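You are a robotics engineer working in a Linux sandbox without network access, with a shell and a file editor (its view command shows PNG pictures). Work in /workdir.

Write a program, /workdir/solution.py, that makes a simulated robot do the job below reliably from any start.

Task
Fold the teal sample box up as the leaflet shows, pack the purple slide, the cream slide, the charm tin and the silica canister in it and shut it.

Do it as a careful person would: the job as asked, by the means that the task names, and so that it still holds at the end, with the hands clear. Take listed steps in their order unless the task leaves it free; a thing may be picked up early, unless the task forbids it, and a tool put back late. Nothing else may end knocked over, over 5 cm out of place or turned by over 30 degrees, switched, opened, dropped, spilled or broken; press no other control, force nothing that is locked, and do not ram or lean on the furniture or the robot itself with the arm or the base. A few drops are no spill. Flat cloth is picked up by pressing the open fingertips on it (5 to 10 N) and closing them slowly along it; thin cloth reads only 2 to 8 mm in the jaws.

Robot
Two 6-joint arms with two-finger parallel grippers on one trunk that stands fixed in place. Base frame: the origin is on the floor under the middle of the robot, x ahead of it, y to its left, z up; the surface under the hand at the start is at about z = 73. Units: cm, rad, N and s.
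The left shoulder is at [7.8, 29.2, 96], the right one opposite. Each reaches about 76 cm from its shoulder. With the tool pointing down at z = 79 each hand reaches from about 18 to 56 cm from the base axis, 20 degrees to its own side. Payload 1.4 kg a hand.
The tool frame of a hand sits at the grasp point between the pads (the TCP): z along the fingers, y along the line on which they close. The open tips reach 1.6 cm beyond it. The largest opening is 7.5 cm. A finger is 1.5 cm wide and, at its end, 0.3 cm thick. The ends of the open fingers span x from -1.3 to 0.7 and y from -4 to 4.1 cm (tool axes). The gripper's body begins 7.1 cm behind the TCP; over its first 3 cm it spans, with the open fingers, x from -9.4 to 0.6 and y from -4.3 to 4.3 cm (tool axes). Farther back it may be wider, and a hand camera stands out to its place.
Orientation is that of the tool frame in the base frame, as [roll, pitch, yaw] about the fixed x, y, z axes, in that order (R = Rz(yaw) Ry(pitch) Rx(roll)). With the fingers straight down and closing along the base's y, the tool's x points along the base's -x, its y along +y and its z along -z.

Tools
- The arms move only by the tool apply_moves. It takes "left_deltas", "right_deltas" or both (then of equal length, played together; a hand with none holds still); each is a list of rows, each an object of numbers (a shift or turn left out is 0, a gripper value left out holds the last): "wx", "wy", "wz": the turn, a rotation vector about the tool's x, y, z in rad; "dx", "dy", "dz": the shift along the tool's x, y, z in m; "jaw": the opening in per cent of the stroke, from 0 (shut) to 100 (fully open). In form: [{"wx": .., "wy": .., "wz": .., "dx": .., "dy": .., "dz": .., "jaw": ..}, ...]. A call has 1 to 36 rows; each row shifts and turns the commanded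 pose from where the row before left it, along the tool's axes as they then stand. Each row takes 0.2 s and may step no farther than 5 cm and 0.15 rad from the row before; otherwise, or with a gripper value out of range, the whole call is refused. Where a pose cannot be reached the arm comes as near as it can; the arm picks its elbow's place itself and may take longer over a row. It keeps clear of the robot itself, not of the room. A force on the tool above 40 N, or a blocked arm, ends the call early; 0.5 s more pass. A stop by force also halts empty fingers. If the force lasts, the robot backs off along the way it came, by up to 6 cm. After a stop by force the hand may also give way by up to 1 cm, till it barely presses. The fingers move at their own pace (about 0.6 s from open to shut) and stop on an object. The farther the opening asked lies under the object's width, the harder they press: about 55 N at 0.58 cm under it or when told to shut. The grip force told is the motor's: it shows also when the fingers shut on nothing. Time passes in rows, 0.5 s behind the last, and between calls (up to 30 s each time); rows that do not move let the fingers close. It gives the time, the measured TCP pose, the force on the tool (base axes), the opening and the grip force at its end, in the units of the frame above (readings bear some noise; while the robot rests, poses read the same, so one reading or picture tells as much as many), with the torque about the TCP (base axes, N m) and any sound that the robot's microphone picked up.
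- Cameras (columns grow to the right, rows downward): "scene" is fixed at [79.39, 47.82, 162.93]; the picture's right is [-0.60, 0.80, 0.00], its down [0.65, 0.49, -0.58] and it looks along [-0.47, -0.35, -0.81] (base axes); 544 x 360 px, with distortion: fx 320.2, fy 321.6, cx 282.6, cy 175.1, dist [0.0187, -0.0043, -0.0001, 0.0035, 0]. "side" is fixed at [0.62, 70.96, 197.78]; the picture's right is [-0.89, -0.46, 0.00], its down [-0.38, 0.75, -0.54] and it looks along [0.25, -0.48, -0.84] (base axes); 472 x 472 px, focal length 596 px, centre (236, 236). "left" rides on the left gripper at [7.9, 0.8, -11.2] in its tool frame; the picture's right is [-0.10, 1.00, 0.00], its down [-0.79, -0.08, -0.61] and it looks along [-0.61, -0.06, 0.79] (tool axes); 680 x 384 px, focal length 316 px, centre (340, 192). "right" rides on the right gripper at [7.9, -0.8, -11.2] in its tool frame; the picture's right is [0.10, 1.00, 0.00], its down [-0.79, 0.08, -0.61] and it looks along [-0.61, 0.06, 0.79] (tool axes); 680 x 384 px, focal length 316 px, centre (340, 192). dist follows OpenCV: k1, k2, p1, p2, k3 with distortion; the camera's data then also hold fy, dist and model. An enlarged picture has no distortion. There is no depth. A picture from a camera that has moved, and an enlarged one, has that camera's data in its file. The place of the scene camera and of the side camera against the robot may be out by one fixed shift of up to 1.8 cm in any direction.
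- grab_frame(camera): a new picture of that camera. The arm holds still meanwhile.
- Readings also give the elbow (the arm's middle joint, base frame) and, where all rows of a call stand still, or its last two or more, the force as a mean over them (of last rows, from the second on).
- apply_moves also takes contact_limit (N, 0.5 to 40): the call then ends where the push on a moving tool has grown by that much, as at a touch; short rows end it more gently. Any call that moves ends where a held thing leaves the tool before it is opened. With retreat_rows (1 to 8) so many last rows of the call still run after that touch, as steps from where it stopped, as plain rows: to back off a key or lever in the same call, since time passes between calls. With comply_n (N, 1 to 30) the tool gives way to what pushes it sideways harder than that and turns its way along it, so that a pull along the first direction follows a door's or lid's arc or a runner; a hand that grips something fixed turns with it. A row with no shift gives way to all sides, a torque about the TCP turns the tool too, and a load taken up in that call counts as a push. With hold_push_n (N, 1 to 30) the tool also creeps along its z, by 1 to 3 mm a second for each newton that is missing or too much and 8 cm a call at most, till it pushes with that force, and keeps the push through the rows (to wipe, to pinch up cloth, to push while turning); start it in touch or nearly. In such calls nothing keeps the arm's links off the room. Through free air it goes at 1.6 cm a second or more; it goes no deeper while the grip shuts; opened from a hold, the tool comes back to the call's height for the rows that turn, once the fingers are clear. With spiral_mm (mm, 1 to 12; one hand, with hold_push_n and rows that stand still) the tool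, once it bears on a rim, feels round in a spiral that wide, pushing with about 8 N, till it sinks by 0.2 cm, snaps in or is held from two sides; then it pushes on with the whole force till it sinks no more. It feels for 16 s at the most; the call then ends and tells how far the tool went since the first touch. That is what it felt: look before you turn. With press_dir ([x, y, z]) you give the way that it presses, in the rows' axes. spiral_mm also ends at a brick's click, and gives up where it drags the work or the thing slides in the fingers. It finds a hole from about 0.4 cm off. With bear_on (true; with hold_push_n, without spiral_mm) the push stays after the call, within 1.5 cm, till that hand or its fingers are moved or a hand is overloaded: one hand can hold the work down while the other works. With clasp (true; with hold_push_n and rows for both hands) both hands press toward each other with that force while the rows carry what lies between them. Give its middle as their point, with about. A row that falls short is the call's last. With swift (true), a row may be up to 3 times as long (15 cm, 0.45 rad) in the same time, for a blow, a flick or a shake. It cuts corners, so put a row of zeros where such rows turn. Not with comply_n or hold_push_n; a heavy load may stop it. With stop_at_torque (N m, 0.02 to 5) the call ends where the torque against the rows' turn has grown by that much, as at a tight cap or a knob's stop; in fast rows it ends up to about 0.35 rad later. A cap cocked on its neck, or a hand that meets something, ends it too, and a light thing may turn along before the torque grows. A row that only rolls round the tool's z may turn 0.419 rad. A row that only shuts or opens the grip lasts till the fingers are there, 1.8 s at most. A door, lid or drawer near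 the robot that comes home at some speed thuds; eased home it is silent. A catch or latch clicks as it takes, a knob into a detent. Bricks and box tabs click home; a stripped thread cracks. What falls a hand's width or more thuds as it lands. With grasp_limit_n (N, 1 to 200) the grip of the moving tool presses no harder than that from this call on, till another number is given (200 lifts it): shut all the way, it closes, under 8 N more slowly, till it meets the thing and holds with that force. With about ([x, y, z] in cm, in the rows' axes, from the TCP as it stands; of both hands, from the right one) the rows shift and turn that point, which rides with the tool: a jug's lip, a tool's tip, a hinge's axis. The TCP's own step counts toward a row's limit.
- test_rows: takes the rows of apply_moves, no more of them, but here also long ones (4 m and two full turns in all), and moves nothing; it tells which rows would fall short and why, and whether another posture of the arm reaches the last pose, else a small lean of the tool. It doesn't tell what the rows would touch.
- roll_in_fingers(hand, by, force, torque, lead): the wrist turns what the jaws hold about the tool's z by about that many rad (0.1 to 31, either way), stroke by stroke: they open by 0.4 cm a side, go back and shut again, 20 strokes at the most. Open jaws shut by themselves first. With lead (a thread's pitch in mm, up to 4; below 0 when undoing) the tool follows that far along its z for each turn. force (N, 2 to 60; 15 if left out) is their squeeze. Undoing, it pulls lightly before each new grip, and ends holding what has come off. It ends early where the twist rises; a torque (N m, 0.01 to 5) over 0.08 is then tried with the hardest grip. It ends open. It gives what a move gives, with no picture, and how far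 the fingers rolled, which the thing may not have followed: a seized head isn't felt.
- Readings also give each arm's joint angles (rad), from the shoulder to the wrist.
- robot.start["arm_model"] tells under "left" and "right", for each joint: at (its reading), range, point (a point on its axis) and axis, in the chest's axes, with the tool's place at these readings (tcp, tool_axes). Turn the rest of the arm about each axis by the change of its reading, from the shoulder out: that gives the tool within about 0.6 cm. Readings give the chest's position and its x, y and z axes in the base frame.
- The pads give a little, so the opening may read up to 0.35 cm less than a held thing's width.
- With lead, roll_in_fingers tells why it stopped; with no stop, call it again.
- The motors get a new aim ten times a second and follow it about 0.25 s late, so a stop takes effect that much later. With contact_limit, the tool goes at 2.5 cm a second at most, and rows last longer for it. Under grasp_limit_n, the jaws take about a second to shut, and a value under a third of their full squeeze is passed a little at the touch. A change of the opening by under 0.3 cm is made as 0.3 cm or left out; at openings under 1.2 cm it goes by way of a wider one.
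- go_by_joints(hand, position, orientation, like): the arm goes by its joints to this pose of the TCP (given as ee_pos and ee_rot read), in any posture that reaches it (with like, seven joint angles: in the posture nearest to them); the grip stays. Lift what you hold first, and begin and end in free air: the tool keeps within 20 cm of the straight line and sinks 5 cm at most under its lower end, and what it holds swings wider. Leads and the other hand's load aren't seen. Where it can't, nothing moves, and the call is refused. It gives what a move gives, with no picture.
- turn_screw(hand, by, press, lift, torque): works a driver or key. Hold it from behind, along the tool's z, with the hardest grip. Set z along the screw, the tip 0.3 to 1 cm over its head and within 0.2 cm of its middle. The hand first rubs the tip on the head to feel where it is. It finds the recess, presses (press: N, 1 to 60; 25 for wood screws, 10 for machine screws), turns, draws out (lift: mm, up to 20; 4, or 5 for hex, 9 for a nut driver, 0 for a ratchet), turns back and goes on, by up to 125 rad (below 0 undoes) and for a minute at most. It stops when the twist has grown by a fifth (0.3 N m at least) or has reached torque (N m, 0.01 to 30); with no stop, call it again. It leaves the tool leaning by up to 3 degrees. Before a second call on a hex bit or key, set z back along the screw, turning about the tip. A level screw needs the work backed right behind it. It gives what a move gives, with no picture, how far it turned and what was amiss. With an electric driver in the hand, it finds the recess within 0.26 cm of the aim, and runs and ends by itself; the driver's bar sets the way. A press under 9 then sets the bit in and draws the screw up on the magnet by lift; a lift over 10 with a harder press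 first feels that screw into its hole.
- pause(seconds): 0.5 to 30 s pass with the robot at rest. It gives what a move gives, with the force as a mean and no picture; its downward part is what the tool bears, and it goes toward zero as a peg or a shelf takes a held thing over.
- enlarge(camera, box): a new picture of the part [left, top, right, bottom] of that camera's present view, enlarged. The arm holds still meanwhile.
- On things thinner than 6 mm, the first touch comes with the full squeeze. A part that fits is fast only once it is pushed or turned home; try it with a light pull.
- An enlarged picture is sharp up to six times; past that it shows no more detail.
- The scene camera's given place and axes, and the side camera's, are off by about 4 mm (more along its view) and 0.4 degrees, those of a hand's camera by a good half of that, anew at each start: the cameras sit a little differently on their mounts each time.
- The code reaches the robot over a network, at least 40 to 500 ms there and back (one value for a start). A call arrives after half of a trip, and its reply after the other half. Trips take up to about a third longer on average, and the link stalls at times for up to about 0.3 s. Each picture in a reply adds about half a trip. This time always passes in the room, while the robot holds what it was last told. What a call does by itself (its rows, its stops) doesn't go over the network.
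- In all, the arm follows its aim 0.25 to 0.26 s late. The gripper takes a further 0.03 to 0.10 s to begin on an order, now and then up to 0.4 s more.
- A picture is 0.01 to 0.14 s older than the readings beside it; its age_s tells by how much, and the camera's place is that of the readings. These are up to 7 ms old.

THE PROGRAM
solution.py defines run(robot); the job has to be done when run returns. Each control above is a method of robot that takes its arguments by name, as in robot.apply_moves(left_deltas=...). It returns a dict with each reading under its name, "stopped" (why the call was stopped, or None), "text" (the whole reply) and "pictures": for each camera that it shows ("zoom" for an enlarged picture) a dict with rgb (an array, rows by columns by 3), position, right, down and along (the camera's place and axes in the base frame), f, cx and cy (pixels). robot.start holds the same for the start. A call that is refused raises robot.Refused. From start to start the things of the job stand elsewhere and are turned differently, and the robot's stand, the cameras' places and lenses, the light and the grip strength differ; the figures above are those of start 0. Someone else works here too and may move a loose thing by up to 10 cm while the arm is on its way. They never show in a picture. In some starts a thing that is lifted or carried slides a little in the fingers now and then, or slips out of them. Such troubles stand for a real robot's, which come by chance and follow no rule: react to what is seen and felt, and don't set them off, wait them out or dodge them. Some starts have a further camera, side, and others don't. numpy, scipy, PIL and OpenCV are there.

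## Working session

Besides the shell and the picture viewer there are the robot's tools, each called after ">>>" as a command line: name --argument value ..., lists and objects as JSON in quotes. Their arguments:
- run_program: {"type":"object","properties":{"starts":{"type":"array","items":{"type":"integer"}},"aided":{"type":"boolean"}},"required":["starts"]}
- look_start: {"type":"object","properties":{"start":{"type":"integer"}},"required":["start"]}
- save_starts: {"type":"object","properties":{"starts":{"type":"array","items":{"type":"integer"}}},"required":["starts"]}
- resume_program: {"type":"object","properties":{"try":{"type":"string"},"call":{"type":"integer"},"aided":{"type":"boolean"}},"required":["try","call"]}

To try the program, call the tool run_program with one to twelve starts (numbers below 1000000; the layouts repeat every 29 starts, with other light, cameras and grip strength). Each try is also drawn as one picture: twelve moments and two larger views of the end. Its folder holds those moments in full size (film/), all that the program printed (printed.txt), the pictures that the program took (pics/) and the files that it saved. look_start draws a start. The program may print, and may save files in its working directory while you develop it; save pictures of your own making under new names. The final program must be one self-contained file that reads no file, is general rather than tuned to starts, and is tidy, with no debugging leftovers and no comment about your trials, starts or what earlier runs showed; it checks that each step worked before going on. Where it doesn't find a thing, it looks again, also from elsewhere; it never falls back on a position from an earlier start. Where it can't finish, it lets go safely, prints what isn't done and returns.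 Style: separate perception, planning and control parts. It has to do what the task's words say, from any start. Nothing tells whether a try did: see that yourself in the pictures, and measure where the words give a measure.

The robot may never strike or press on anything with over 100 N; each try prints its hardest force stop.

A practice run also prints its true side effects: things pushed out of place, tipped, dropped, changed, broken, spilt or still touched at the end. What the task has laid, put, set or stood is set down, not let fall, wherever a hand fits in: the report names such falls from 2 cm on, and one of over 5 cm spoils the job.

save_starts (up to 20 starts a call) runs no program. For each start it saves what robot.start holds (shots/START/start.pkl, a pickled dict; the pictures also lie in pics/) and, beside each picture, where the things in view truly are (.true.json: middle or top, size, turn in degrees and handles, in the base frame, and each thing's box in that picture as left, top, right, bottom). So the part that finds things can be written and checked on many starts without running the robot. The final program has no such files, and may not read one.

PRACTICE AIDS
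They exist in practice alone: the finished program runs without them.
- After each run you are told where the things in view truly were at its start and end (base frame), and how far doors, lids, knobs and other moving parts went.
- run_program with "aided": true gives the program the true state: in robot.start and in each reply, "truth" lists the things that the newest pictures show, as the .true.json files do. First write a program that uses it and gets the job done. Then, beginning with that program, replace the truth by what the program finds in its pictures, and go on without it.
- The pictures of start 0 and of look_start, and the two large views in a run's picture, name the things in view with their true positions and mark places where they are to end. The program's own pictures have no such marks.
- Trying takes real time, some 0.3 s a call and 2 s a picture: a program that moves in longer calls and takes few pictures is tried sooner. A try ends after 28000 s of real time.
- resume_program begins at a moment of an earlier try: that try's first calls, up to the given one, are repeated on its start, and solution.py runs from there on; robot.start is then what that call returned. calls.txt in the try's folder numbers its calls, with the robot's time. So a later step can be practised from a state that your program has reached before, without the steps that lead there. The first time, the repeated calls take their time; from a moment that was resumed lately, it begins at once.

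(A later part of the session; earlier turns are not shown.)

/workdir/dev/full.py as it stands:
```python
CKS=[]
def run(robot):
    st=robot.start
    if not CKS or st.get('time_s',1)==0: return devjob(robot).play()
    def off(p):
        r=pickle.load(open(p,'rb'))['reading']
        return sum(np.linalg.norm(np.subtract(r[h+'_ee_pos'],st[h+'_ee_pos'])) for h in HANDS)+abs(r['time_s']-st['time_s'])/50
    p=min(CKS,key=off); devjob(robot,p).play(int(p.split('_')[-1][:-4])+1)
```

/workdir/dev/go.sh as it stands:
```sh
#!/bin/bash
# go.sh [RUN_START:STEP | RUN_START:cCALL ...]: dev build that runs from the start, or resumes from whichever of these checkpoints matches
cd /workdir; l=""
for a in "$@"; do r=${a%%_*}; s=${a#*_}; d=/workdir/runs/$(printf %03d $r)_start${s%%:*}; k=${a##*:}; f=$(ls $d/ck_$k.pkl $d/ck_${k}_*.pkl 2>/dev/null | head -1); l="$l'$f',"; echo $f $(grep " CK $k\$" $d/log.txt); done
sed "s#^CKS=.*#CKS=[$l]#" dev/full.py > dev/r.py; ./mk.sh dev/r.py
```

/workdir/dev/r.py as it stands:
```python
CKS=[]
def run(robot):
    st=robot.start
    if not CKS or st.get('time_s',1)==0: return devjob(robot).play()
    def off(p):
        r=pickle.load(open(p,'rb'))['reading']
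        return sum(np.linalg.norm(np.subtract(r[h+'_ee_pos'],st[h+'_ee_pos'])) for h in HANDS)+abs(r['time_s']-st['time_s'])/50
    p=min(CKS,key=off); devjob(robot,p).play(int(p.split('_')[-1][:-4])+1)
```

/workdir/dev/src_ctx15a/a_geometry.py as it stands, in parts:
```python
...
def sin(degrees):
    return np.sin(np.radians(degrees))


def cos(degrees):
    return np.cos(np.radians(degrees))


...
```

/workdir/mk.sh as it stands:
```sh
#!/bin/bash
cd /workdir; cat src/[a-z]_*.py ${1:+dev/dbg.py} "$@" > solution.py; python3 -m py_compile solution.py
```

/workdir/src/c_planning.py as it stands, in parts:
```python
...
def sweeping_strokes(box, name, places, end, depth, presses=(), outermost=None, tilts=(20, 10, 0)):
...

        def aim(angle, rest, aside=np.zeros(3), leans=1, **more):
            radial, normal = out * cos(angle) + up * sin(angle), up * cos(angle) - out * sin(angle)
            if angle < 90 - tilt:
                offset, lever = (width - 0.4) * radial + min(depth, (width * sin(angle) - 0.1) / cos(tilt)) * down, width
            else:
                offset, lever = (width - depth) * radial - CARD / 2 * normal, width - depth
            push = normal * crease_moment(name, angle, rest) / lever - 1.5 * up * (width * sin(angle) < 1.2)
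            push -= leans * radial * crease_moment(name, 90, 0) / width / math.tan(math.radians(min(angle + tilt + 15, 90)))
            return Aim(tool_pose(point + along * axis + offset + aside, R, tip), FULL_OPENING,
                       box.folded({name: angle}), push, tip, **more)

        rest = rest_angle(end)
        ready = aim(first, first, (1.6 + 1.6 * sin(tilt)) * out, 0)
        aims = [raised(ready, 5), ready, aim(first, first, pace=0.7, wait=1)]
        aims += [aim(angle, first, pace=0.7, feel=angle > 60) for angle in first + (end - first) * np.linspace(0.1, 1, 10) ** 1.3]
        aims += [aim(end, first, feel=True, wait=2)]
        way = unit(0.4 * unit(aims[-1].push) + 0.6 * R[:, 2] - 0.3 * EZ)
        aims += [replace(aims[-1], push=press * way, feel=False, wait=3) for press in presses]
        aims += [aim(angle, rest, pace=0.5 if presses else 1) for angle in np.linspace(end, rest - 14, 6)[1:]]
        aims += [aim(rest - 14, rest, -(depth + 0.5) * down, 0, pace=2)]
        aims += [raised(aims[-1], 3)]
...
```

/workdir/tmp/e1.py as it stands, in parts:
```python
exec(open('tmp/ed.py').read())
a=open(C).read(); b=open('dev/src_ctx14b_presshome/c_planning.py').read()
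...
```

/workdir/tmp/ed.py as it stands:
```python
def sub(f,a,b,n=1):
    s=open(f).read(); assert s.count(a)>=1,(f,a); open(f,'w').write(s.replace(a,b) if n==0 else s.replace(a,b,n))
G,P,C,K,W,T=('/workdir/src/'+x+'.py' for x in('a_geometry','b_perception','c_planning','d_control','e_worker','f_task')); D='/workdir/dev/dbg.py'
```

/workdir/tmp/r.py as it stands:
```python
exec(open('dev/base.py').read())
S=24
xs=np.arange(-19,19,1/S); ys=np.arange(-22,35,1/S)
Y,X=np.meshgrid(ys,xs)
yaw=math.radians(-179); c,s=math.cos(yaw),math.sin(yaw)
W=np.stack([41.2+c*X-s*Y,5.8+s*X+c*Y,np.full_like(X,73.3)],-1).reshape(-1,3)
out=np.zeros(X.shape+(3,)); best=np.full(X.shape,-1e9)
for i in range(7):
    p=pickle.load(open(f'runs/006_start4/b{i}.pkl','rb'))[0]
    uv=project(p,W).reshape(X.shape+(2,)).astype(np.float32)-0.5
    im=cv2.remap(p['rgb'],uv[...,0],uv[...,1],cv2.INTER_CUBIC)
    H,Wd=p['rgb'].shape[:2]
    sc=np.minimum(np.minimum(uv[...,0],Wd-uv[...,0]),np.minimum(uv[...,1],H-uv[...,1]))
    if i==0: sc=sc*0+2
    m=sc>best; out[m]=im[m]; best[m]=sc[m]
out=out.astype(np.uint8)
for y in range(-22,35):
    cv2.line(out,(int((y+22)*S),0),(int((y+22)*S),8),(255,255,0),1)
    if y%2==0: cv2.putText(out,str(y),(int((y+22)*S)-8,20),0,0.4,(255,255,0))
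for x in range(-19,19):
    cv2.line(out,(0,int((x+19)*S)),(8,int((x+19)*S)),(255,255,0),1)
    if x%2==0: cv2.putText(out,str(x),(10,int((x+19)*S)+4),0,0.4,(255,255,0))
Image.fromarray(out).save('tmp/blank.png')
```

```bash
cd /workdir && python3 - <<'E'
exec(open('tmp/ed.py').read())
sub(C,'''        def aim(angle, rest, aside=np.zeros(3), leans=1, **more):
''','''        def tucked(angle):
            return min(depth, (width * sin(angle) - 0.1 - 0.3 * sin(tilt)) / cos(tilt))

        def aim(angle, rest, aside=np.zeros(3), leans=1, **more):
''')
sub(C,'(width - 0.4) * radial + min(depth, (width * sin(angle) - 0.1) / cos(tilt)) * down, width','(width - 0.4) * radial + tucked(angle) * down, width')
sub(C,'(1.6 + 1.6 * sin(tilt)) * out, 0)','(1.9 + tucked(first) * sin(tilt)) * out, 0)')
E
cat > tmp/seg.sh <<'E'
#!/bin/bash
# seg.sh RUN_startN FROM TO : compact log
awk -v a=$2 -v b=$3 '/^[0-9]+ /{c=$1} c>=a && c<=b' /workdir/runs/$1/log.txt | awk '/^[0-9]+ apply/{l=$0; getline n; print l " ||" n; next} /##|LOOK/{print}' | sed -E "s/apply_moves \[[^]]*\]//; s/None//; s/\?//g; s/\[\] //; s/  +/ /g; s/## //; s/ ?\((the readings|hand on).*one//; s/front=90 top=8.*be-=[0-9]*//; s/: the force on the tool passed its limit at//; ${4:-}" | cut -c1-${W:-190}
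E
chmod +x tmp/seg.sh; for r in 115_start16 115_start19; do echo == $r; for c in $(grep -E "^[0-9]+ apply.*(blocked|40 N)" runs/$r/log.txt | cut -d' ' -f1); do tmp/seg.sh $r $((c-4)) $c; echo; done; done
```

```text
== 115_start16
66 [42.7 -4.7 166.0] || l gap 0.4 0d F[0.4 -0.1 1.2] w0.0 | r gap 0.1 0d F[-0.5 -0.1 0.2] w7.5
67 LOOK left 0.86 n70 err[-0.8 -0.9 -2.1] 
67 BEGIN right m=0.00 p=[0.3 22.1 1.9] z=[0.17 0.05 -0.98] x=[0.95 0.27 0.17]
68 [42.7 -4.7 166.0] || l gap 0.4 0d F[-0.9 0.4 0.5] w0.0 | r gap 0.3 0d F[0.1 -0.4 0.8] w0.0
69 LOOK right 0.96 n85 err[-0.9 -0.9 -2.2] 
70 stopped in row 36 (left hand) 40 N [38.0 4.5 179.0] || l gap 3.7 7d F[-0.4 -0.2 -0.1] w0.0 | r gap 3.4 6d F[0.5 -0.5 0.6] w0.0
70 STOPPED stopped in row 36 (left hand) 40 N

95 [36.5 7.5 -177.0] || l gap 0.2 1d F[1.0 -0.5 0.8] w7.5 | r gap 0.2 0d F[-0.6 0.3 -0.6] w7.5
96 LOOK left 0.90 n66 err[-0.5 -1.1 -2.2] 
97 [36.5 7.5 -177.0] || l gap 8.4 7d F[-4.5 0.8 26.6] w7.45 | r gap 0.2 0d F[0.5 -0.2 -0.4] w7.5
98 [36.6 7.5 -177.0] s-=17 || l gap 8.3 10d F[2.2 -1.9 25.4] w7.12 | r gap 0.2 0d F[0.3 -0.1 0.1] w7.5
99 stopped in row 6 (left hand) 40 N [36.5 7.5 -177.0] s-=7 || l gap 9.8 5d F[-0.6 -0.5 0.5] w6.65 | r gap 0.2 0d F[-0.9 -0.4 0.5] w7.5
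99 STOPPED stopped in row 6 (left hand) 40 N

110 [36.4 7.4 -177.0] s-=7 || l gap 0.4 1d F[0.8 0.1 1.1] w7.5 | r gap 0.1 1d F[1.2 -0.0 0.4] w7.5
111 LOOK left 0.91 n120 err[-0.6 -0.8 -2.0] 
112 [36.3 7.4 -177.0] s-=6 || l gap 8.6 9d F[-4.5 -0.4 26.6] w7.45 | r gap 0.1 1d F[1.5 -1.0 0.3] w7.5
113 [36.3 7.4 -177.0] s-=23 || l gap 9.5 14d F[2.7 0.0 24.4] w6.77 | r gap 0.1 1d F[0.9 0.5 1.2] w7.5
114 stopped in row 11 (left hand): the arm was blocked [36.1 7.4 -177.0] s-=10 || l gap 10.8 20d F[1.9 -0.4 14.2] w2.36 | r gap 0.1 1d F[1.2 -0.1 0.4] w7.5
114 STOPPED stopped in row 11 (left hand): the arm was blocked

== 115_start19
79 [40.7 7.1 -178.0] || l gap 0.5 0d F[1.5 -0.2 0.6] w7.48 | r gap 0.2 0d F[1.4 -0.2 0.3] w7.51
80 LOOK left 0.82 n99 err[0.4 -0.3 -0.1] 
81 [40.7 7.1 -178.0] || l gap 10.4 10d F[-5.6 1.1 25.6] w7.42 | r gap 0.2 0d F[1.0 0.2 1.2] w7.51
82 [40.8 7.1 -178.0] s-=16 || l gap 11.0 15d F[3.9 -0.9 23.7] w6.91 | r gap 0.2 0d F[1.2 0.8 0.0] w7.51
83 stopped in row 6 (left hand) 40 N [40.7 7.1 -178.0] s-=7 || l gap 13.0 12d F[0.2 0.4 0.4] w6.43 | r gap 0.2 0d F[0.2 -0.1 0.1] w7.51
83 STOPPED stopped in row 6 (left hand) 40 N

94 [40.7 7.1 -178.0] s-=7 || l gap 0.1 0d F[0.8 -0.5 0.9] w7.51 | r gap 0.0 0d F[0.0 0.1 0.3] w7.51
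95 LOOK left 0.99 n73 err[0.3 -0.6 -0.1] 
96 [40.7 7.1 -178.0] s-=7 || l gap 10.8 12d F[-2.6 -0.4 26.7] w7.42 | r gap 0.0 0d F[-0.3 0.2 -0.8] w7.51
97 [40.7 7.1 -178.0] s-=24 || l gap 11.3 17d F[2.2 1.0 24.9] w7.02 | r gap 0.0 0d F[-0.1 0.2 0.6] w7.51
98 stopped in row 10 (left hand): the arm was blocked [40.2 7.1 -177.0] s-=13 || l gap 12.7 23d F[2.8 0.2 14.9] w4.83 | r gap 0.0 0d F[0.0 -0.3 0.1] w7.51
98 STOPPED stopped in row 10 (left hand): the arm was blocked
```

```bash
cd /workdir && tmp/seg.sh 115_start20 547 611 | grep -E "SIGHT|CARRY|GRASP|BEGIN|HELD|stopped" | cut -c1-140; echo; tmp/seg.sh 115_start18 468 504 | grep -E "SIGHT|CARRY|GRASP|BEGIN|HELD|stopped" | cut -c1-140; grep -E "^(55[0-9]|56[0-9]|49[0-9]) apply" runs/115_start20/log.txt | tail -1 | cut -c1-120
```

```text
551 SIGHT purple slide [41.8 45.1 268.2] [40.0 45.9 75.2 -90.0 0.0]
551 CARRY purple slide [41.8 45.1 268.2] True
554 SIGHT purple slide [37.1 39.8 -88.4] [35.4 40.6 75.2 -89.0 0.0]
558 SIGHT purple slide [35.4 40.6 75.2 -89.0 0.0]
561 SIGHT purple slide [37.0 39.8 269.8] [35.4 40.6 75.2 -89.0 0.0]
561 CARRY purple slide [37.0 39.8 269.8] True
564 SIGHT purple slide [36.8 39.8 269.8] [35.4 40.6 75.2 -89.0 0.0]
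564 GRASP left m=0.00 p=[35.2 39.8 74.7] z=[0.00 0.00 -1.00] x=[-1.00 0.00 0.00]
567 HELD True 3.22
567 BEGIN left m=-0.15 p=[-0.7 -2.1 1.7] z=[0.00 0.00 -1.00] x=[1.00 -0.00 0.00]
574 SIGHT purple slide [45.0 10.3 -88.9] [44.3 11.9 75.5 -89.0 0.0]
577 SIGHT cream slide [64.2 40.3 366.6] [62.6 42.0 75.2 7.0 0.0]
577 CARRY cream slide [64.2 40.3 366.6] True
580 SIGHT cream slide [64.2 40.3 366.9] [62.6 42.0 75.2 7.0 0.0]
583 SIGHT cream slide [64.2 40.3 367.4] [62.6 42.0 75.2 7.0 0.0]
583 CARRY cream slide [64.2 40.3 367.4] False
586 SIGHT cream slide [64.2 40.5 367.4] [62.6 42.0 75.2 7.0 0.0]
586 GRASP left m=-3.05 p=[61.8 41.5 76.5] z=[0.50 0.06 -0.87] x=[-0.86 -0.11 -0.50]
589 HELD True 3.33
595 SIGHT cream slide [51.3 33.5 371.2] [49.9 34.9 75.2 12.0 0.0]
598 SIGHT cream slide [51.2 33.7 372.9] [49.9 34.9 75.2 12.0 0.0]
598 CARRY cream slide [51.2 33.7 372.9] True
602 SIGHT cream slide [51.2 34.0 372.9] [49.9 34.9 75.2 12.0 0.0]
602 GRASP left m=-0.50 p=[51.6 32.1 74.8] z=[-0.08 0.33 -0.94] x=[0.21 -0.92 -0.34]
605 HELD True 3.19
605 BEGIN left m=-0.18 p=[-0.4 4.0 1.8] z=[-0.34 0.00 -0.94] x=[0.94 -0.00 -0.34]
611 SIGHT cream slide [44.5 4.5 -90.8] [44.2 5.9 75.5 -90.0 0.0]

471 SIGHT purple slide [32.4 39.4 268.7] [35.0 38.5 75.2 -95.0 0.0]
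471 CARRY purple slide [32.4 39.4 268.7] True
474 SIGHT purple slide [32.3 39.5 269.1] [35.0 38.5 75.2 -95.0 0.0]
477 SIGHT purple slide [32.3 39.5 269.1] [35.0 38.5 75.2 -95.0 0.0]
477 CARRY purple slide [32.3 39.5 269.1] False
480 SIGHT purple slide [32.2 39.3 268.8] [35.0 38.5 75.2 -95.0 0.0]
480 GRASP left m=-1.79 p=[33.6 39.3 74.8] z=[-0.50 0.01 -0.87] x=[-0.87 0.02 0.50]
483 HELD True 3.67
488 SIGHT purple slide [33.4 33.4 151.2] [35.9 32.4 75.2 149.0 0.0]
491 SIGHT purple slide [33.7 33.4 150.7] [35.9 32.4 75.2 149.0 0.0]
491 CARRY purple slide [33.7 33.4 150.7] True
494 SIGHT purple slide [33.7 34.2 152.2] [35.9 32.4 75.2 149.0 0.0]
494 GRASP left m=-0.85 p=[32.7 32.3 74.8] z=[0.23 0.44 -0.87] x=[-0.40 -0.77 -0.50]
497 HELD True 3.57
497 BEGIN left m=-0.15 p=[0.1 -2.1 1.8] z=[0.50 -0.00 -0.87] x=[-0.87 0.00 -0.50]
504 SIGHT purple slide [45.9 -9.9 90.0] [46.2 -11.5 75.5 88.0 0.0]
569 apply_moves ['left_deltas'] None [] [42.2 8.8 -178.0] front=90 top=85 inner=94 back=32 flap=54? s+=90 s-=90 fe+=90 f
```

```bash
cd /workdir && dev/go.sh 115_22:3
```

```text
/workdir/runs/115_start22/ck_3.pkl 273 CK 3
```

>>> resume_program --try "115_start22" --call 273 --aided true

```text
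start 22: the program ran to its end; ended at 1838 s after 312 calls; force stops 0; side effects: none; picture: runs/116_start22/film.png
truly, at the start (base frame, cm): teal sample box middle [32.4, 10.3, 73.1], turned 6.0 degrees; purple slide middle [30.4, 54.1, 75.2], turned 112.0 degrees; teal sample box inside top [32.4, 10.5, 73.3], turned 6.0 degrees; cream slide middle [53.0, 49.6, 75.2], turned 173.0 degrees; charm tin middle [44.8, -23.5, 74.1], turned -149.0 degrees; silica canister middle [51.3, -32.7, 74.5], turned -132.0 degrees; teal sample box lid middle [30.2, 30.9, 73.1], turned to 0.0 degrees (shut 90.0, open 0.0); teal sample box back wall middle [31.3, 20.9, 73.1], turned to -0.0 degrees (shut 90.0, open 0.0); teal sample box left lid wing middle [17.8, 30.0, 73.1], turned to 0.0 degrees (shut 90.0, open 0.0); teal sample box left back ear middle [17.8, 19.1, 73.1], turned to 0.0 degrees (shut 90.0, open 0.0); teal sample box lid flap middle [29.2, 40.5, 73.1], turned to -0.0 degrees (shut 90.0, open 0.0); teal sample box right lid wing middle [42.5, 32.6, 73.1], turned to 0.0 degrees (shut 90.0, open 0.0); teal sample box right back ear middle [44.8, 22.0, 73.1], turned to 0.0 degrees (shut 90.0, open 0.0); teal sample box left side middle [18.8, 8.9, 73.1], turned to -0.0 degrees (shut 90.0, open 0.0); teal sample box right side middle [45.9, 11.8, 73.1], turned to 0.0 degrees (shut 90.0, open 0.0); teal sample box front wall middle [33.5, -0.2, 73.1], turned to -0.0 degrees (shut 90.0, open 0.0)
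truly, at the end (base frame, cm): teal sample box middle [40.8, -7.8, 73.1], turned -1.0 degrees; purple slide middle [43.5, -9.3, 75.5], turned 97.0 degrees; cream slide middle [43.6, -3.8, 75.5], turned 84.0 degrees; charm tin middle [33.9, -10.6, 74.4], turned 166.0 degrees; teal sample box wall top middle [40.7, -15.1, 79.1], turned to 84.3 degrees (shut 90.0, open 0.0); teal sample box left front ear middle [33.0, -15.0, 76.1], turned to 89.6 degrees (shut 90.0, open 0.0); teal sample box front wall middle [40.7, -15.5, 76.1], turned to 89.6 degrees (shut 90.0, open 0.0); teal sample box inner wall middle [40.7, -14.8, 76.2], turned to 95.0 degrees (shut 90.0, open 0.0); teal sample box lid flap middle [40.8, -14.3, 75.9], turned to 85.2 degrees (shut 90.0, open 0.0); teal sample box left side middle [30.2, -7.7, 76.1], turned to 89.7 degrees (shut 90.0, open 0.0); teal sample box left lid wing middle [30.7, -7.2, 76.5], turned to 92.6 degrees (shut 90.0, open 0.0); teal sample box lid middle [40.8, -7.1, 78.7], turned to 94.6 degrees (shut 90.0, open 0.0); teal sample box right lid wing middle [50.9, -7.4, 76.5], turned to 94.4 degrees (shut 90.0, open 0.0); teal sample box right side middle [51.5, -7.9, 76.1], turned to 89.7 degrees (shut 90.0, open 0.0); teal sample box left back ear middle [33.2, -0.4, 76.1], turned to 89.8 degrees (shut 90.0, open 0.0); teal sample box back wall middle [40.9, 0.0, 76.1], turned to 88.0 degrees (shut 90.0, open 0.0)
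truly, parts that move: teal sample box lid turns from 90 (shut) to 0 (open) degrees: 0 at the start, -0.9 to 94.6 on the way, 94.6 at the end; teal sample box back wall turns from 90 (shut) to 0 (open) degrees: -0 at the start, -1.5 to 90.5 on the way, 88 at the end; teal sample box left lid wing turns from 90 (shut) to 0 (open) degrees: 0 at the start, 0 to 171.4 on the way, 92.6 at the end; teal sample box left back ear turns from 90 (shut) to 0 (open) degrees: 0 at the start, -10.8 to 172 on the way, 89.8 at the end; teal sample box lid flap turns from 90 (shut) to 0 (open) degrees: -0 at the start, -0 to 101.9 on the way, 85.2 at the end; teal sample box right lid wing turns from 90 (shut) to 0 (open) degrees: 0 at the start, 0 to 172 on the way, 94.4 at the end; teal sample box right back ear turns from 90 (shut) to 0 (open) degrees: 0 at the start, -36.5 to 165.2 on the way, 89.7 at the end; teal sample box left side turns from 90 (shut) to 0 (open) degrees: -0 at the start, -0 to 137.9 on the way, 89.7 at the end
4 c352 inner=8x2 front=43 front=88 front=89
5 c478 w+=13 w+=96 box w-=7 w-=93 flap=9 flap=54 back=31
6 c494 purp>box
7 c510 crea>box
8 c526 char>box
9 c542 sili>box
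10 c584 lid=84 lid=84
END [40.8 -7.8 -1.0] front=90 top=84 inner=95 back=88? lid=95 flap=85 s+=90? s-=90 fe+=90 fe-=90 be+=90? be-=90? w+=94 w-=93 purp[2.7 -1.5 2.5] crea[2.7 4.0 2.5] char[-6.9 -2.9 1.4] sili[-7.5 2.7 1.8]
```

```bash
cd /workdir && cp -r src dev/src_ctx15b && dev/go.sh
```

```text
(no output)
```

>>> run_program --starts '[21,23,24,25,26,28]' --aided true

```text
start 21: the program ran to its end; ended at 1703 s after 580 calls; force stops 0; side effects: none; picture: runs/117_start21/film.png
truly, at the start (base frame, cm): teal sample box middle [45.3, -2.4, 73.1], turned -175.0 degrees; purple slide middle [34.8, 26.5, 75.2], turned 13.0 degrees; teal sample box inside top [45.3, -2.6, 73.3], turned -175.0 degrees; cream slide middle [51.4, 39.7, 75.2], turned 122.0 degrees; charm tin middle [42.1, -43.6, 74.1], turned 103.0 degrees; silica canister middle [39.2, -38.6, 74.5], turned -12.0 degrees; teal sample box right back ear middle [32.7, -13.8, 73.1], turned to 0.0 degrees (shut 90.0, open 0.0); teal sample box right lid wing middle [34.8, -24.5, 73.1], turned to 0.0 degrees (shut 90.0, open 0.0); teal sample box right side middle [31.7, -3.6, 73.1], turned to 0.0 degrees (shut 90.0, open 0.0); teal sample box right front ear middle [30.8, 6.6, 73.1], turned to -0.0 degrees (shut 90.0, open 0.0); teal sample box back wall middle [46.2, -13.0, 73.2], turned to -0.0 degrees (shut 90.0, open 0.0); teal sample box lid middle [47.1, -23.1, 73.2], turned to -0.0 degrees (shut 90.0, open 0.0); teal sample box wall top middle [44.1, 11.4, 73.1], turned to -0.0 degrees (shut 90.0, open 0.0); teal sample box front wall middle [44.4, 8.2, 73.1], turned to -0.0 degrees (shut 90.0, open 0.0); teal sample box inner wall middle [43.8, 14.7, 73.1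], turned to -0.0 degrees (shut 90.0, open 0.0); teal sample box lid flap middle [48.0, -32.7, 73.2], turned to -0.0 degrees (shut 90.0, open 0.0)
truly, at the end (base frame, cm): teal sample box middle [43.7, 8.4, 73.1], turned 177.0 degrees; purple slide middle [46.1, 11.1, 75.5], turned -94.0 degrees; teal sample box inside top [43.7, 8.2, 73.3], turned 177.0 degrees; cream slide middle [46.1, 4.7, 75.5], turned -93.0 degrees; charm tin middle [36.5, 10.7, 74.4], turned 70.0 degrees; silica canister middle [36.5, 5.6, 74.8], turned 105.0 degrees; teal sample box right front ear middle [36.4, 16.1, 76.1], turned to 89.6 degrees (shut 90.0, open 0.0); teal sample box wall top middle [44.1, 15.7, 79.1], turned to 87.2 degrees (shut 90.0, open 0.0); teal sample box front wall middle [44.1, 16.0, 76.1], turned to 89.6 degrees (shut 90.0, open 0.0); teal sample box inner wall middle [44.1, 15.4, 76.2], turned to 92.9 degrees (shut 90.0, open 0.0); teal sample box lid flap middle [44.1, 14.9, 75.9], turned to 84.3 degrees (shut 90.0, open 0.0); teal sample box right side middle [33.1, 8.9, 76.1], turned to 89.7 degrees (shut 90.0, open 0.0); teal sample box right lid wing middle [33.7, 8.4, 76.5], turned to 93.4 degrees (shut 90.0, open 0.0); teal sample box lid middle [43.7, 7.7, 78.7], turned to 94.6 degrees (shut 90.0, open 0.0); teal sample box left front ear middle [51.8, 15.3, 76.1], turned to 89.6 degrees (shut 90.0, open 0.0); gift tray middle [45.0, 65.0, 74.1], turned -90.0 degrees
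truly, parts that move: teal sample box right back ear turns from 90 (shut) to 0 (open) degrees: 0 at the start, -24.5 to 172 on the way, 89.5 at the end; teal sample box right lid wing turns from 90 (shut) to 0 (open) degrees: 0 at the start, 0 to 172 on the way, 93.4 at the end; teal sample box right side turns from 90 (shut) to 0 (open) degrees: 0 at the start, 0 to 144.3 on the way, 89.7 at the end; teal sample box right front ear turns from 90 (shut) to 0 (open) degrees: -0 at the start, -24.3 to 172 on the way, 89.6 at the end; teal sample box back wall turns from 90 (shut) to 0 (open) degrees: -0 at the start, -0.8 to 90.4 on the way, 88 at the end; teal sample box lid turns from 90 (shut) to 0 (open) degrees: -0 at the start, -1.3 to 94.6 on the way, 94.6 at the end; teal sample box wall top turns from 90 (shut) to 0 (open) degrees: -0 at the start, -0.1 to 90.6 on the way, 87.2 at the end; teal sample box front wall turns from 90 (shut) to 0 (open) degrees: -0 at the start, -0.3 to 90.7 on the way, 89.6 at the end
0 c29 [23.0 -56.0 0.0]
1 c67 purp>table crea>table
2 c186 box s-=17 s-=89 box s+=13 s+=87x2
3 c275 fe+=95 be+=94 fe-=93 be-=94
4 c352 inner=7x2 front=42 front=90 front=90
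5 c472 w-=13 w-=95 w+=10 w+=93 flap=9 flap=55 back=31
6 c490 purp>box
7 c507 crea>box
8 c526 char>box
9 c542 sili>box
10 c579 lid=87 lid=83
END [43.7 8.4 177.0] front=90 top=87 inner=93 back=88? lid=95 flap=84 s+=90 s-=90? fe+=90 fe-=90 be+=90? be-=90? w+=93 w-=94? purp[-2.3 -2.8 2.5] crea[-2.6 3.6 2.5] char[7.3 -1.9 1.4] sili[7.0 3.2 1.8]

start 23: the program ran to its end; ended at 41 s after 17 calls; force stops 0; side effects: none; picture: runs/117_start23/film.png
truly, at the start (base frame, cm): teal sample box middle [43.0, -4.1, 73.1], turned 168.0 degrees; purple slide middle [38.1, 27.5, 75.2], turned 36.0 degrees; teal sample box inside top [42.9, -4.3, 73.3], turned 168.0 degrees; cream slide middle [56.9, 30.1, 75.2], turned 48.0 degrees; charm tin middle [42.2, -45.7, 74.1], turned 133.0 degrees; silica canister middle [68.3, -42.7, 74.5], turned 55.0 degrees; teal sample box right front ear middle [31.8, 8.7, 73.1], turned to -0.0 degrees (shut 90.0, open 0.0); teal sample box right side middle [29.7, -1.3, 73.1], turned to -0.0 degrees (shut 90.0, open 0.0); teal sample box front wall middle [45.2, 6.3, 73.1], turned to -0.0 degrees (shut 90.0, open 0.0); teal sample box wall top middle [45.8, 9.5, 73.1], turned to -0.0 degrees (shut 90.0, open 0.0); teal sample box inner wall middle [46.5, 12.7, 73.1], turned to -0.0 degrees (shut 90.0, open 0.0); teal sample box right back ear middle [27.6, -11.4, 73.1], turned to 0.0 degrees (shut 90.0, open 0.0); teal sample box lid flap middle [36.8, -33.8, 73.1], turned to -0.0 degrees (shut 90.0, open 0.0); teal sample box back wall middle [40.8, -14.5, 73.1], turned to -0.0 degrees (shut 90.0, open 0.0); teal sample box left front ear middle [58.4, 3.2, 73.1], turned to -0.0 degrees (shut 90.0, open 0.0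); teal sample box left side middle [56.3, -6.9, 73.1], turned to 0.0 degrees (shut 90.0, open 0.0)
truly, at the end (base frame, cm): teal sample box middle [43.0, -4.1, 73.1], turned 168.0 degrees; purple slide middle [38.1, 27.5, 75.2], turned 36.0 degrees; teal sample box inside top [42.9, -4.3, 73.3], turned 168.0 degrees; cream slide middle [56.9, 30.1, 75.2], turned 48.0 degrees; charm tin middle [42.2, -45.7, 74.1], turned 133.0 degrees; silica canister middle [68.3, -42.7, 74.5], turned 55.0 degrees; teal sample box lid flap middle [36.8, -33.8, 73.1], turned to -0.0 degrees (shut 90.0, open 0.0); teal sample box right lid wing middle [26.5, -22.2, 73.1], turned to 0.0 degrees (shut 90.0, open 0.0); teal sample box lid middle [38.7, -24.4, 73.1], turned to -0.0 degrees (shut 90.0, open 0.0); teal sample box left lid wing middle [50.8, -27.3, 73.1], turned to 0.0 degrees (shut 90.0, open 0.0); teal sample box back wall middle [40.8, -14.5, 73.1], turned to -0.0 degrees (shut 90.0, open 0.0); teal sample box right back ear middle [27.6, -11.4, 73.1], turned to 0.0 degrees (shut 90.0, open 0.0); teal sample box right front ear middle [31.8, 8.7, 73.1], turned to -0.0 degrees (shut 90.0, open 0.0); gift tray middle [50.0, 55.0, 74.1], turned -90.0 degrees; teal sample box inner wall middle [46.5, 12.7, 73.1], turned to -0.0 degrees (shut 90.0, open 0.0); teal sample box left back ear middle [54.2, -16.9, 73.1], turned to 0.0 degrees (shut 90.0, open 0.0)
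truly, parts that move: teal sample box right front ear turns from 90 (shut) to 0 (open) degrees: -0 at the start, -0 to -0 on the way, -0 at the end; teal sample box right side turns from 90 (shut) to 0 (open) degrees: -0 at the start, -0 to -0 on the way, -0 at the end; teal sample box front wall turns from 90 (shut) to 0 (open) degrees: -0 at the start, -0 to -0 on the way, -0 at the end; teal sample box wall top turns from 90 (shut) to 0 (open) degrees: -0 at the start, -0 to -0 on the way, -0 at the end; teal sample box inner wall turns from 90 (shut) to 0 (open) degrees: -0 at the start, -0 to -0 on the way, -0 at the end; teal sample box right back ear turns from 90 (shut) to 0 (open) degrees: 0 at the start, 0 to 0 on the way, 0 at the end; teal sample box lid flap turns from 90 (shut) to 0 (open) degrees: -0 at the start, -0 to -0 on the way, -0 at the end; teal sample box back wall turns from 90 (shut) to 0 (open) degrees: -0 at the start, -0 to -0 on the way, -0 at the end
FAIL finding the things 12 out of reach [43.0 -4.1 168.0]

start 24: the program ran to its end; ended at 1866 s after 605 calls; force stops 0; side effects: none; picture: runs/117_start24/film.png
truly, at the start (base frame, cm): teal sample box middle [49.6, -11.7, 73.1], turned 162.0 degrees; purple slide middle [41.3, 21.5, 75.2], turned 32.0 degrees; teal sample box inside top [49.6, -11.9, 73.3], turned 162.0 degrees; cream slide middle [74.6, 25.9, 75.2], turned 168.0 degrees; charm tin middle [41.4, -53.6, 74.1], turned -27.0 degrees; silica canister middle [33.2, -47.2, 74.5], turned -21.0 degrees; teal sample box right front ear middle [39.8, 2.2, 73.1], turned to -0.0 degrees (shut 90.0, open 0.0); teal sample box right side middle [36.6, -7.6, 73.1], turned to 0.0 degrees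 (shut 90.0, open 0.0); teal sample box right lid wing middle [31.3, -28.0, 73.1], turned to 0.0 degrees (shut 90.0, open 0.0); teal sample box right back ear middle [33.5, -17.3, 73.1], turned to 0.0 degrees (shut 90.0, open 0.0); teal sample box lid middle [43.3, -31.5, 73.1], turned to 0.0 degrees (shut 90.0, open 0.0); teal sample box back wall middle [46.3, -21.9, 73.1], turned to -0.0 degrees (shut 90.0, open 0.0); teal sample box lid flap middle [40.3, -40.6, 73.1], turned to -0.0 degrees (shut 90.0, open 0.0); teal sample box front wall middle [52.9, -1.6, 73.1], turned to -0.0 degrees (shut 90.0, open 0.0); teal sample box wall top middle [53.9, 1.5, 73.1], turned to -0.0 degrees (shut 90.0, open 0.0); teal sample box inner wall middle [54.9, 4.6, 73.1], turned to -0.0 degrees (shut 90.0, open 0.0)
truly, at the end (base frame, cm): teal sample box middle [43.2, 7.5, 73.1], turned 179.0 degrees; purple slide middle [45.3, 9.7, 75.5], turned 85.0 degrees; teal sample box inside top [43.2, 7.3, 73.3], turned 179.0 degrees; cream slide middle [45.6, 3.6, 75.5], turned 86.0 degrees; charm tin middle [36.1, 9.2, 74.4], turned -41.0 degrees; silica canister middle [35.5, 4.5, 74.8], turned 83.0 degrees; teal sample box right front ear middle [35.6, 14.9, 76.1], turned to 89.6 degrees (shut 90.0, open 0.0); teal sample box wall top middle [43.3, 14.8, 79.1], turned to 85.0 degrees (shut 90.0, open 0.0); teal sample box front wall middle [43.3, 15.2, 76.1], turned to 89.6 degrees (shut 90.0, open 0.0); teal sample box inner wall middle [43.3, 14.5, 76.2], turned to 94.5 degrees (shut 90.0, open 0.0); teal sample box lid flap middle [43.3, 14.0, 76.0], turned to 85.3 degrees (shut 90.0, open 0.0); gift tray middle [50.0, 55.0, 74.1], turned -90.0 degrees; teal sample box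 right side middle [32.6, 7.6, 76.1], turned to 89.7 degrees (shut 90.0, open 0.0); teal sample box right lid wing middle [33.2, 7.1, 76.5], turned to 93.9 degrees (shut 90.0, open 0.0); teal sample box left front ear middle [51.0, 14.7, 76.1], turned to 89.6 degrees (shut 90.0, open 0.0); teal sample box lid middle [43.2, 6.8, 78.8], turned to 94.2 degrees (shut 90.0, open 0.0)
truly, parts that move: teal sample box right front ear turns from 90 (shut) to 0 (open) degrees: -0 at the start, -25.5 to 172 on the way, 89.6 at the end; teal sample box right side turns from 90 (shut) to 0 (open) degrees: 0 at the start, 0 to 145 on the way, 89.7 at the end; teal sample box right lid wing turns from 90 (shut) to 0 (open) degrees: 0 at the start, 0 to 171.4 on the way, 93.9 at the end; teal sample box right back ear turns from 90 (shut) to 0 (open) degrees: 0 at the start, -25.8 to 172 on the way, 89.7 at the end; teal sample box lid turns from 90 (shut) to 0 (open) degrees: 0 at the start, -1.1 to 94.2 on the way, 94.2 at the end; teal sample box back wall turns from 90 (shut) to 0 (open) degrees: -0 at the start, -0.8 to 90.5 on the way, 88 at the end; teal sample box lid flap turns from 90 (shut) to 0 (open) degrees: -0 at the start, -0 to 101.8 on the way, 85.3 at the end; teal sample box front wall turns from 90 (shut) to 0 (open) degrees: -0 at the start, -0.2 to 90.6 on the way, 89.6 at the end
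0 c29 [29.7 -66.0 1.0]
1 c46 purp>table
2 c187 boxx2 s-=11x2 s-=90 box s+=14 s+=87x2
3 c290 fe+=96 be+=93 fe-=95 be-=93 s+=88
4 c353 inner=8 front=43 front=90 front=90
5 c479 w-=9 w-=96 w+=16x2 w+=94 flap=13 flap=54 back=32
6 c495 purp>box
7 c532 crea>box (no way) crea>table crea>box
8 c550 char>box
9 c567 sili>box
10 c604 lid=85 lid=82
END [43.2 7.5 179.0] front=90 top=85 inner=94 back=88? lid=94 flap=85 s+=90 s-=90? fe+=90 fe-=90 be+=90? be-=90? w+=94 w-=95? purp[-2.1 -2.2 2.5] crea[-2.5 3.9 2.5] char[7.1 -1.6 1.4] sili[7.6 3.1 1.8]

start 25: the program ran to its end; ended at 1777 s after 576 calls; force stops 1, the hardest at 40 N; side effects: none; picture: runs/117_start25/film.png
truly, at the start (base frame, cm): teal sample box middle [34.9, 12.7, 73.1], turned -159.0 degrees; purple slide middle [30.2, 43.9, 75.2], turned -106.0 degrees; teal sample box inside top [35.0, 12.5, 73.3], turned -159.0 degrees; cream slide middle [47.6, 42.6, 75.2], turned -171.0 degrees; charm tin middle [33.2, -33.6, 74.1], turned 122.0 degrees; silica canister middle [43.6, -30.3, 74.5], turned 10.0 degrees; teal sample box right lid wing middle [30.7, -11.4, 73.1], turned to 0.0 degrees (shut 90.0, open 0.0); teal sample box right back ear middle [25.8, -1.7, 73.1], turned to 0.0 degrees (shut 90.0, open 0.0); teal sample box lid middle [42.2, -6.7, 73.1], turned to -0.0 degrees (shut 90.0, open 0.0); teal sample box back wall middle [38.6, 2.7, 73.1], turned to -0.0 degrees (shut 90.0, open 0.0); teal sample box front wall middle [31.2, 22.6, 73.1], turned to -0.0 degrees (shut 90.0, open 0.0); teal sample box wall top middle [30.0, 25.7, 73.1], turned to -0.0 degrees (shut 90.0, open 0.0); teal sample box inner wall middle [28.9, 28.7, 73.1], turned to -0.0 degrees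 (shut 90.0, open 0.0); teal sample box lid flap middle [45.6, -15.7, 73.1], turned to -0.0 degrees (shut 90.0, open 0.0); teal sample box right side middle [22.2, 7.9, 73.1], turned to 0.0 degrees (shut 90.0, open 0.0); teal sample box left front ear middle [44.0, 27.1, 73.1], turned to -0.0 degrees (shut 90.0, open 0.0)
truly, at the end (base frame, cm): teal sample box middle [43.1, 7.5, 73.1], turned -179.0 degrees; purple slide middle [45.3, 10.7, 75.5], turned -93.0 degrees; teal sample box inside top [43.1, 7.3, 73.3], turned -179.0 degrees; cream slide middle [45.9, 4.3, 75.5], turned -90.0 degrees; charm tin middle [36.3, 8.8, 74.4], turned -12.0 degrees; silica canister middle [36.2, 4.0, 74.8], turned -64.0 degrees; teal sample box right front ear middle [35.2, 14.6, 76.1], turned to 89.6 degrees (shut 90.0, open 0.0); teal sample box wall top middle [43.0, 14.8, 79.1], turned to 85.8 degrees (shut 90.0, open 0.0); teal sample box front wall middle [43.0, 15.1, 76.1], turned to 89.5 degrees (shut 90.0, open 0.0); teal sample box inner wall middle [43.0, 14.4, 76.2], turned to 93.6 degrees (shut 90.0, open 0.0); teal sample box lid flap middle [43.0, 14.0, 75.9], turned to 85.0 degrees (shut 90.0, open 0.0); teal sample box right side middle [32.4, 7.3, 76.1], turned to 89.7 degrees (shut 90.0, open 0.0); teal sample box right lid wing middle [33.1, 6.8, 76.5], turned to 94.1 degrees (shut 90.0, open 0.0); teal sample box left front ear middle [50.7, 15.0, 76.1], turned to 89.6 degrees (shut 90.0, open 0.0); teal sample box lid middle [43.1, 6.8, 78.7], turned to 94.6 degrees (shut 90.0, open 0.0); teal sample box right back ear middle [35.5, 0.0, 76.1], turned to 89.6 degrees (shut 90.0, open 0.0)
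truly, parts that move: teal sample box right lid wing turns from 90 (shut) to 0 (open) degrees: 0 at the start, 0 to 172 on the way, 94.1 at the end; teal sample box right back ear turns from 90 (shut) to 0 (open) degrees: 0 at the start, -27.9 to 172 on the way, 89.6 at the end; teal sample box lid turns from 90 (shut) to 0 (open) degrees: -0 at the start, -1 to 94.6 on the way, 94.6 at the end; teal sample box back wall turns from 90 (shut) to 0 (open) degrees: -0 at the start, -1.5 to 90.5 on the way, 88 at the end; teal sample box front wall turns from 90 (shut) to 0 (open) degrees: -0 at the start, -0.2 to 90.6 on the way, 89.5 at the end; teal sample box wall top turns from 90 (shut) to 0 (open) degrees: -0 at the start, -0.2 to 86.4 on the way, 85.8 at the end; teal sample box inner wall turns from 90 (shut) to 0 (open) degrees: -0 at the start, -0 to 109.8 on the way, 93.6 at the end; teal sample box lid flap turns from 90 (shut) to 0 (open) degrees: -0 at the start, -0 to 102.3 on the way, 85 at the end
0 c29 [18.1 -45.7 -0.5]
1 c46 sili>table
2 c181 box !stopped in row 2 (left hand): the force on the tool passed i s-=14x2 s-=90 box s+=14 s+=87x2
3 c280 fe+=94 be+=94 box fe-=94 be-=95
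4 c343 inner=9 front=42 front=89 front=89
5 c467 w-=15 w-=95 box w+=8 w+=94 flap=11 flap=52 back=31
6 c484 purp>box
7 c499 crea>box
8 c517 char>box
9 c533 sili>box
10 c575 lid=84 lid=82
END [43.1 7.5 -179.0] front=90 top=86 inner=94 back=88? lid=95 flap=85 s+=90 s-=90? fe+=90 fe-=90 be+=90 be-=90? w+=94 w-=94? purp[-2.3 -3.2 2.5] crea[-2.7 3.2 2.5] char[6.8 -1.4 1.4] sili[7.0 3.4 1.8]

start 26: the program ran to its end; ended at 1878 s after 630 calls; force stops 1, the hardest at 40 N; side effects: none; picture: runs/117_start26/film.png
truly, at the start (base frame, cm): teal sample box middle [43.5, -5.6, 73.1], turned 160.0 degrees; purple slide middle [34.4, 38.9, 75.2], turned -11.0 degrees; teal sample box inside top [43.5, -5.7, 73.3], turned 160.0 degrees; cream slide middle [59.8, 36.4, 75.2], turned -11.0 degrees; charm tin middle [52.5, -47.1, 74.1], turned -110.0 degrees; silica canister middle [57.6, -25.2, 74.5], turned -54.0 degrees; gift tray middle [45.0, 65.0, 74.1], turned -90.0 degrees; teal sample box lid flap middle [33.0, -34.0, 73.1], turned to -0.0 degrees (shut 90.0, open 0.0); folded teal t-shirt middle [51.3, 64.9, 74.4], turned -91.0 degrees; teal sample box lid middle [36.3, -25.0, 73.1], turned to -0.0 degrees (shut 90.0, open 0.0); teal sample box right lid wing middle [24.6, -21.0, 73.1], turned to 0.0 degrees (shut 90.0, open 0.0); teal sample box left lid wing middle [47.9, -29.6, 73.1], turned to 0.0 degrees (shut 90.0, open 0.0); teal sample box back wall middle [39.9, -15.5, 73.1], turned to -0.0 degrees (shut 90.0, open 0.0); teal sample box right back ear middle [27.2, -10.5, 73.1], turned to 0.0 degrees (shut 90.0, open 0.0)
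truly, at the end (base frame, cm): teal sample box middle [42.6, 8.1, 73.1], turned -179.0 degrees; purple slide middle [44.6, 9.9, 75.5], turned -91.0 degrees; teal sample box inside top [42.6, 7.9, 73.3], turned -179.0 degrees; cream slide middle [44.6, 3.8, 75.5], turned -92.0 degrees; charm tin middle [35.1, 9.7, 74.4], turned -20.0 degrees; silica canister middle [35.0, 4.8, 74.8], turned -130.0 degrees; teal sample box right front ear middle [34.8, 15.4, 76.1], turned to 89.6 degrees (shut 90.0, open 0.0); teal sample box wall top middle [42.5, 15.5, 79.1], turned to 86.6 degrees (shut 90.0, open 0.0); teal sample box front wall middle [42.5, 15.8, 76.1], turned to 89.5 degrees (shut 90.0, open 0.0); teal sample box inner wall middle [42.5, 15.1, 76.2], turned to 92.8 degrees (shut 90.0, open 0.0); teal sample box lid flap middle [42.5, 14.6, 75.9], turned to 85.2 degrees (shut 90.0, open 0.0); teal sample box right side middle [31.9, 8.0, 76.1], turned to 89.7 degrees (shut 90.0, open 0.0); teal sample box right lid wing middle [32.5, 7.6, 76.5], turned to 92.7 degrees (shut 90.0, open 0.0); teal sample box left front ear middle [50.1, 15.5, 76.0], turned to 89.6 degrees (shut 90.0, open 0.0); teal sample box lid middle [42.6, 7.4, 78.7], turned to 94.6 degrees (shut 90.0, open 0.0); gift tray middle [45.0, 65.0, 74.1], turned -90.0 degrees
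truly, parts that move: teal sample box lid flap turns from 90 (shut) to 0 (open) degrees: -0 at the start, -0 to 102.4 on the way, 85.2 at the end; teal sample box lid turns from 90 (shut) to 0 (open) degrees: -0 at the start, -0.7 to 94.6 on the way, 94.6 at the end; teal sample box right lid wing turns from 90 (shut) to 0 (open) degrees: 0 at the start, 0 to 171 on the way, 92.7 at the end; teal sample box left lid wing turns from 90 (shut) to 0 (open) degrees: 0 at the start, 0 to 172 on the way, 94.2 at the end; teal sample box back wall turns from 90 (shut) to 0 (open) degrees: -0 at the start, -0.3 to 90.4 on the way, 88 at the end; teal sample box right back ear turns from 90 (shut) to 0 (open) degrees: 0 at the start, -39.1 to 172 on the way, 89.7 at the end; teal sample box left back ear turns from 90 (shut) to 0 (open) degrees: 0 at the start, -37.3 to 172 on the way, 89.5 at the end; teal sample box right side turns from 90 (shut) to 0 (open) degrees: 0 at the start, 0 to 138.1 on the way, 89.7 at the end
0 c29 [23.0 -56.2 -0.5]
1 c65 purp>table sili>table
2 c212 boxx2 !stopped in row 2 (left hand): the force on the tool passed i s-=17x2 s-=89 box s+=15 s+=91x2
3 c306 fe+=99 be+=94 fe-=94 be-=93
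4 c370 inner=5 front=43 front=89 front=89
5 c495 w-=12 w-=95 w+=13x2 w+=93 flap=13 flap=52 back=32
6 c511 purp>box
7 c551 crea>box (no way) crea>table crea>box
8 c569 char>box
9 c585 sili>box
10 c628 lid=83 lid=93
END [42.6 8.1 -179.0] front=90 top=87 inner=93 back=88? lid=95 flap=85 s+=90 s-=91? fe+=90 fe-=90 be+=90? be-=90? w+=93 w-=94? purp[-2.0 -1.8 2.5] crea[-1.9 4.3 2.5] char[7.5 -1.7 1.4] sili[7.7 3.2 1.8]

start 28: the program ran to its end; ended at 1993 s after 610 calls; force stops 0; side effects: none; picture: runs/117_start28/film.png
truly, at the start (base frame, cm): teal sample box middle [49.2, 5.8, 73.1], turned 162.0 degrees; purple slide middle [72.9, 24.1, 75.2], turned 136.0 degrees; teal sample box inside top [49.1, 5.6, 73.3], turned 162.0 degrees; cream slide middle [74.0, 36.7, 75.2], turned 87.0 degrees; charm tin middle [48.6, -31.6, 74.1], turned -10.0 degrees; silica canister middle [61.7, -35.8, 74.5], turned 97.0 degrees; teal sample box right lid wing middle [30.7, -10.3, 73.1], turned to 0.0 degrees (shut 90.0, open 0.0); teal sample box right back ear middle [33.0, 0.4, 73.1], turned to 0.0 degrees (shut 90.0, open 0.0); teal sample box lid middle [42.6, -13.9, 73.1], turned to -0.0 degrees (shut 90.0, open 0.0); teal sample box back wall middle [45.8, -4.3, 73.1], turned to -0.0 degrees (shut 90.0, open 0.0); teal sample box lid flap middle [39.6, -23.0, 73.1], turned to -0.0 degrees (shut 90.0, open 0.0); teal sample box right side middle [36.2, 10.1, 73.1], turned to 0.0 degrees (shut 90.0, open 0.0); gift tray middle [50.0, 65.0, 74.1], turned -90.0 degrees; teal sample box right front ear middle [39.5, 19.8, 73.1], turned to -0.0 degrees (shut 90.0, open 0.0); teal sample box left lid wing middle [54.3, -18.1, 73.1], turned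 to 0.0 degrees (shut 90.0, open 0.0); teal sample box left back ear middle [58.8, -8.2, 73.1], turned to 0.0 degrees (shut 90.0, open 0.0)
truly, at the end (base frame, cm): teal sample box middle [41.6, 9.1, 73.1], turned -178.0 degrees; purple slide middle [44.0, 12.0, 75.5], turned 83.0 degrees; teal sample box inside top [41.6, 9.0, 73.3], turned -178.0 degrees; cream slide middle [44.1, 5.7, 75.5], turned 87.0 degrees; charm tin middle [34.5, 10.7, 74.4], turned -10.0 degrees; silica canister middle [34.6, 5.7, 74.8], turned 116.0 degrees; teal sample box right front ear middle [33.7, 16.3, 76.1], turned to 89.6 degrees (shut 90.0, open 0.0); teal sample box wall top middle [41.4, 16.5, 79.1], turned to 86.4 degrees (shut 90.0, open 0.0); teal sample box front wall middle [41.4, 16.8, 76.1], turned to 89.5 degrees (shut 90.0, open 0.0); teal sample box inner wall middle [41.4, 16.1, 76.2], turned to 92.9 degrees (shut 90.0, open 0.0); teal sample box lid flap middle [41.4, 15.6, 75.9], turned to 85.2 degrees (shut 90.0, open 0.0); teal sample box right side middle [31.0, 8.8, 76.1], turned to 90.7 degrees (shut 90.0, open 0.0); teal sample box right lid wing middle [31.6, 8.4, 76.5], turned to 95.0 degrees (shut 90.0, open 0.0); teal sample box left front ear middle [49.1, 16.7, 76.1], turned to 89.6 degrees (shut 90.0, open 0.0); teal sample box lid middle [41.6, 8.4, 78.7], turned to 94.6 degrees (shut 90.0, open 0.0); gift tray middle [50.0, 65.0, 74.1], turned -90.0 degrees
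truly, parts that move: teal sample box right lid wing turns from 90 (shut) to 0 (open) degrees: 0 at the start, 0 to 172 on the way, 95 at the end; teal sample box right back ear turns from 90 (shut) to 0 (open) degrees: 0 at the start, -32.7 to 172 on the way, 89.5 at the end; teal sample box lid turns from 90 (shut) to 0 (open) degrees: -0 at the start, -1.4 to 94.6 on the way, 94.6 at the end; teal sample box back wall turns from 90 (shut) to 0 (open) degrees: -0 at the start, -0.1 to 90.4 on the way, 88 at the end; teal sample box lid flap turns from 90 (shut) to 0 (open) degrees: -0 at the start, -0 to 104 on the way, 85.2 at the end; teal sample box right side turns from 90 (shut) to 0 (open) degrees: 0 at the start, 0 to 147.1 on the way, 90.7 at the end; teal sample box right front ear turns from 90 (shut) to 0 (open) degrees: -0 at the start, -32.2 to 172 on the way, 89.6 at the end; teal sample box left lid wing turns from 90 (shut) to 0 (open) degrees: 0 at the start, 0 to 172 on the way, 96.5 at the end
0 c29 [27.0 -56.2 -1.5]
2 c177 boxx2 !stopped in row 11 (left hand): the arm was blocked (hand on  s-=16x2 s-=88 box s+=8 s+=88x2
3 c265 fe+=97 be+=95 fe-=95 be-=91
4 c327 inner=5 front=43 front=89 front=89
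5 c453 w-=12 w-=97 w+=17x2 w+=96 flap=13 flap=55 back=31
6 c508 purp>box (no way) purp>table purp>box purp>box
7 c535 crea>box crea>box
8 c552 char>box
9 c568 sili>box
10 c609 lid=89 lid=83
END [41.6 9.1 -178.0] front=90 top=86 inner=93 back=88? lid=95 flap=85 s+=91 s-=90? fe+=90 fe-=90 be+=90? be-=90? w+=95 w-=96? purp[-2.5 -2.8 2.5] crea[-2.4 3.5 2.5] char[7.0 -1.8 1.4] sili[7.1 3.2 1.8]
```

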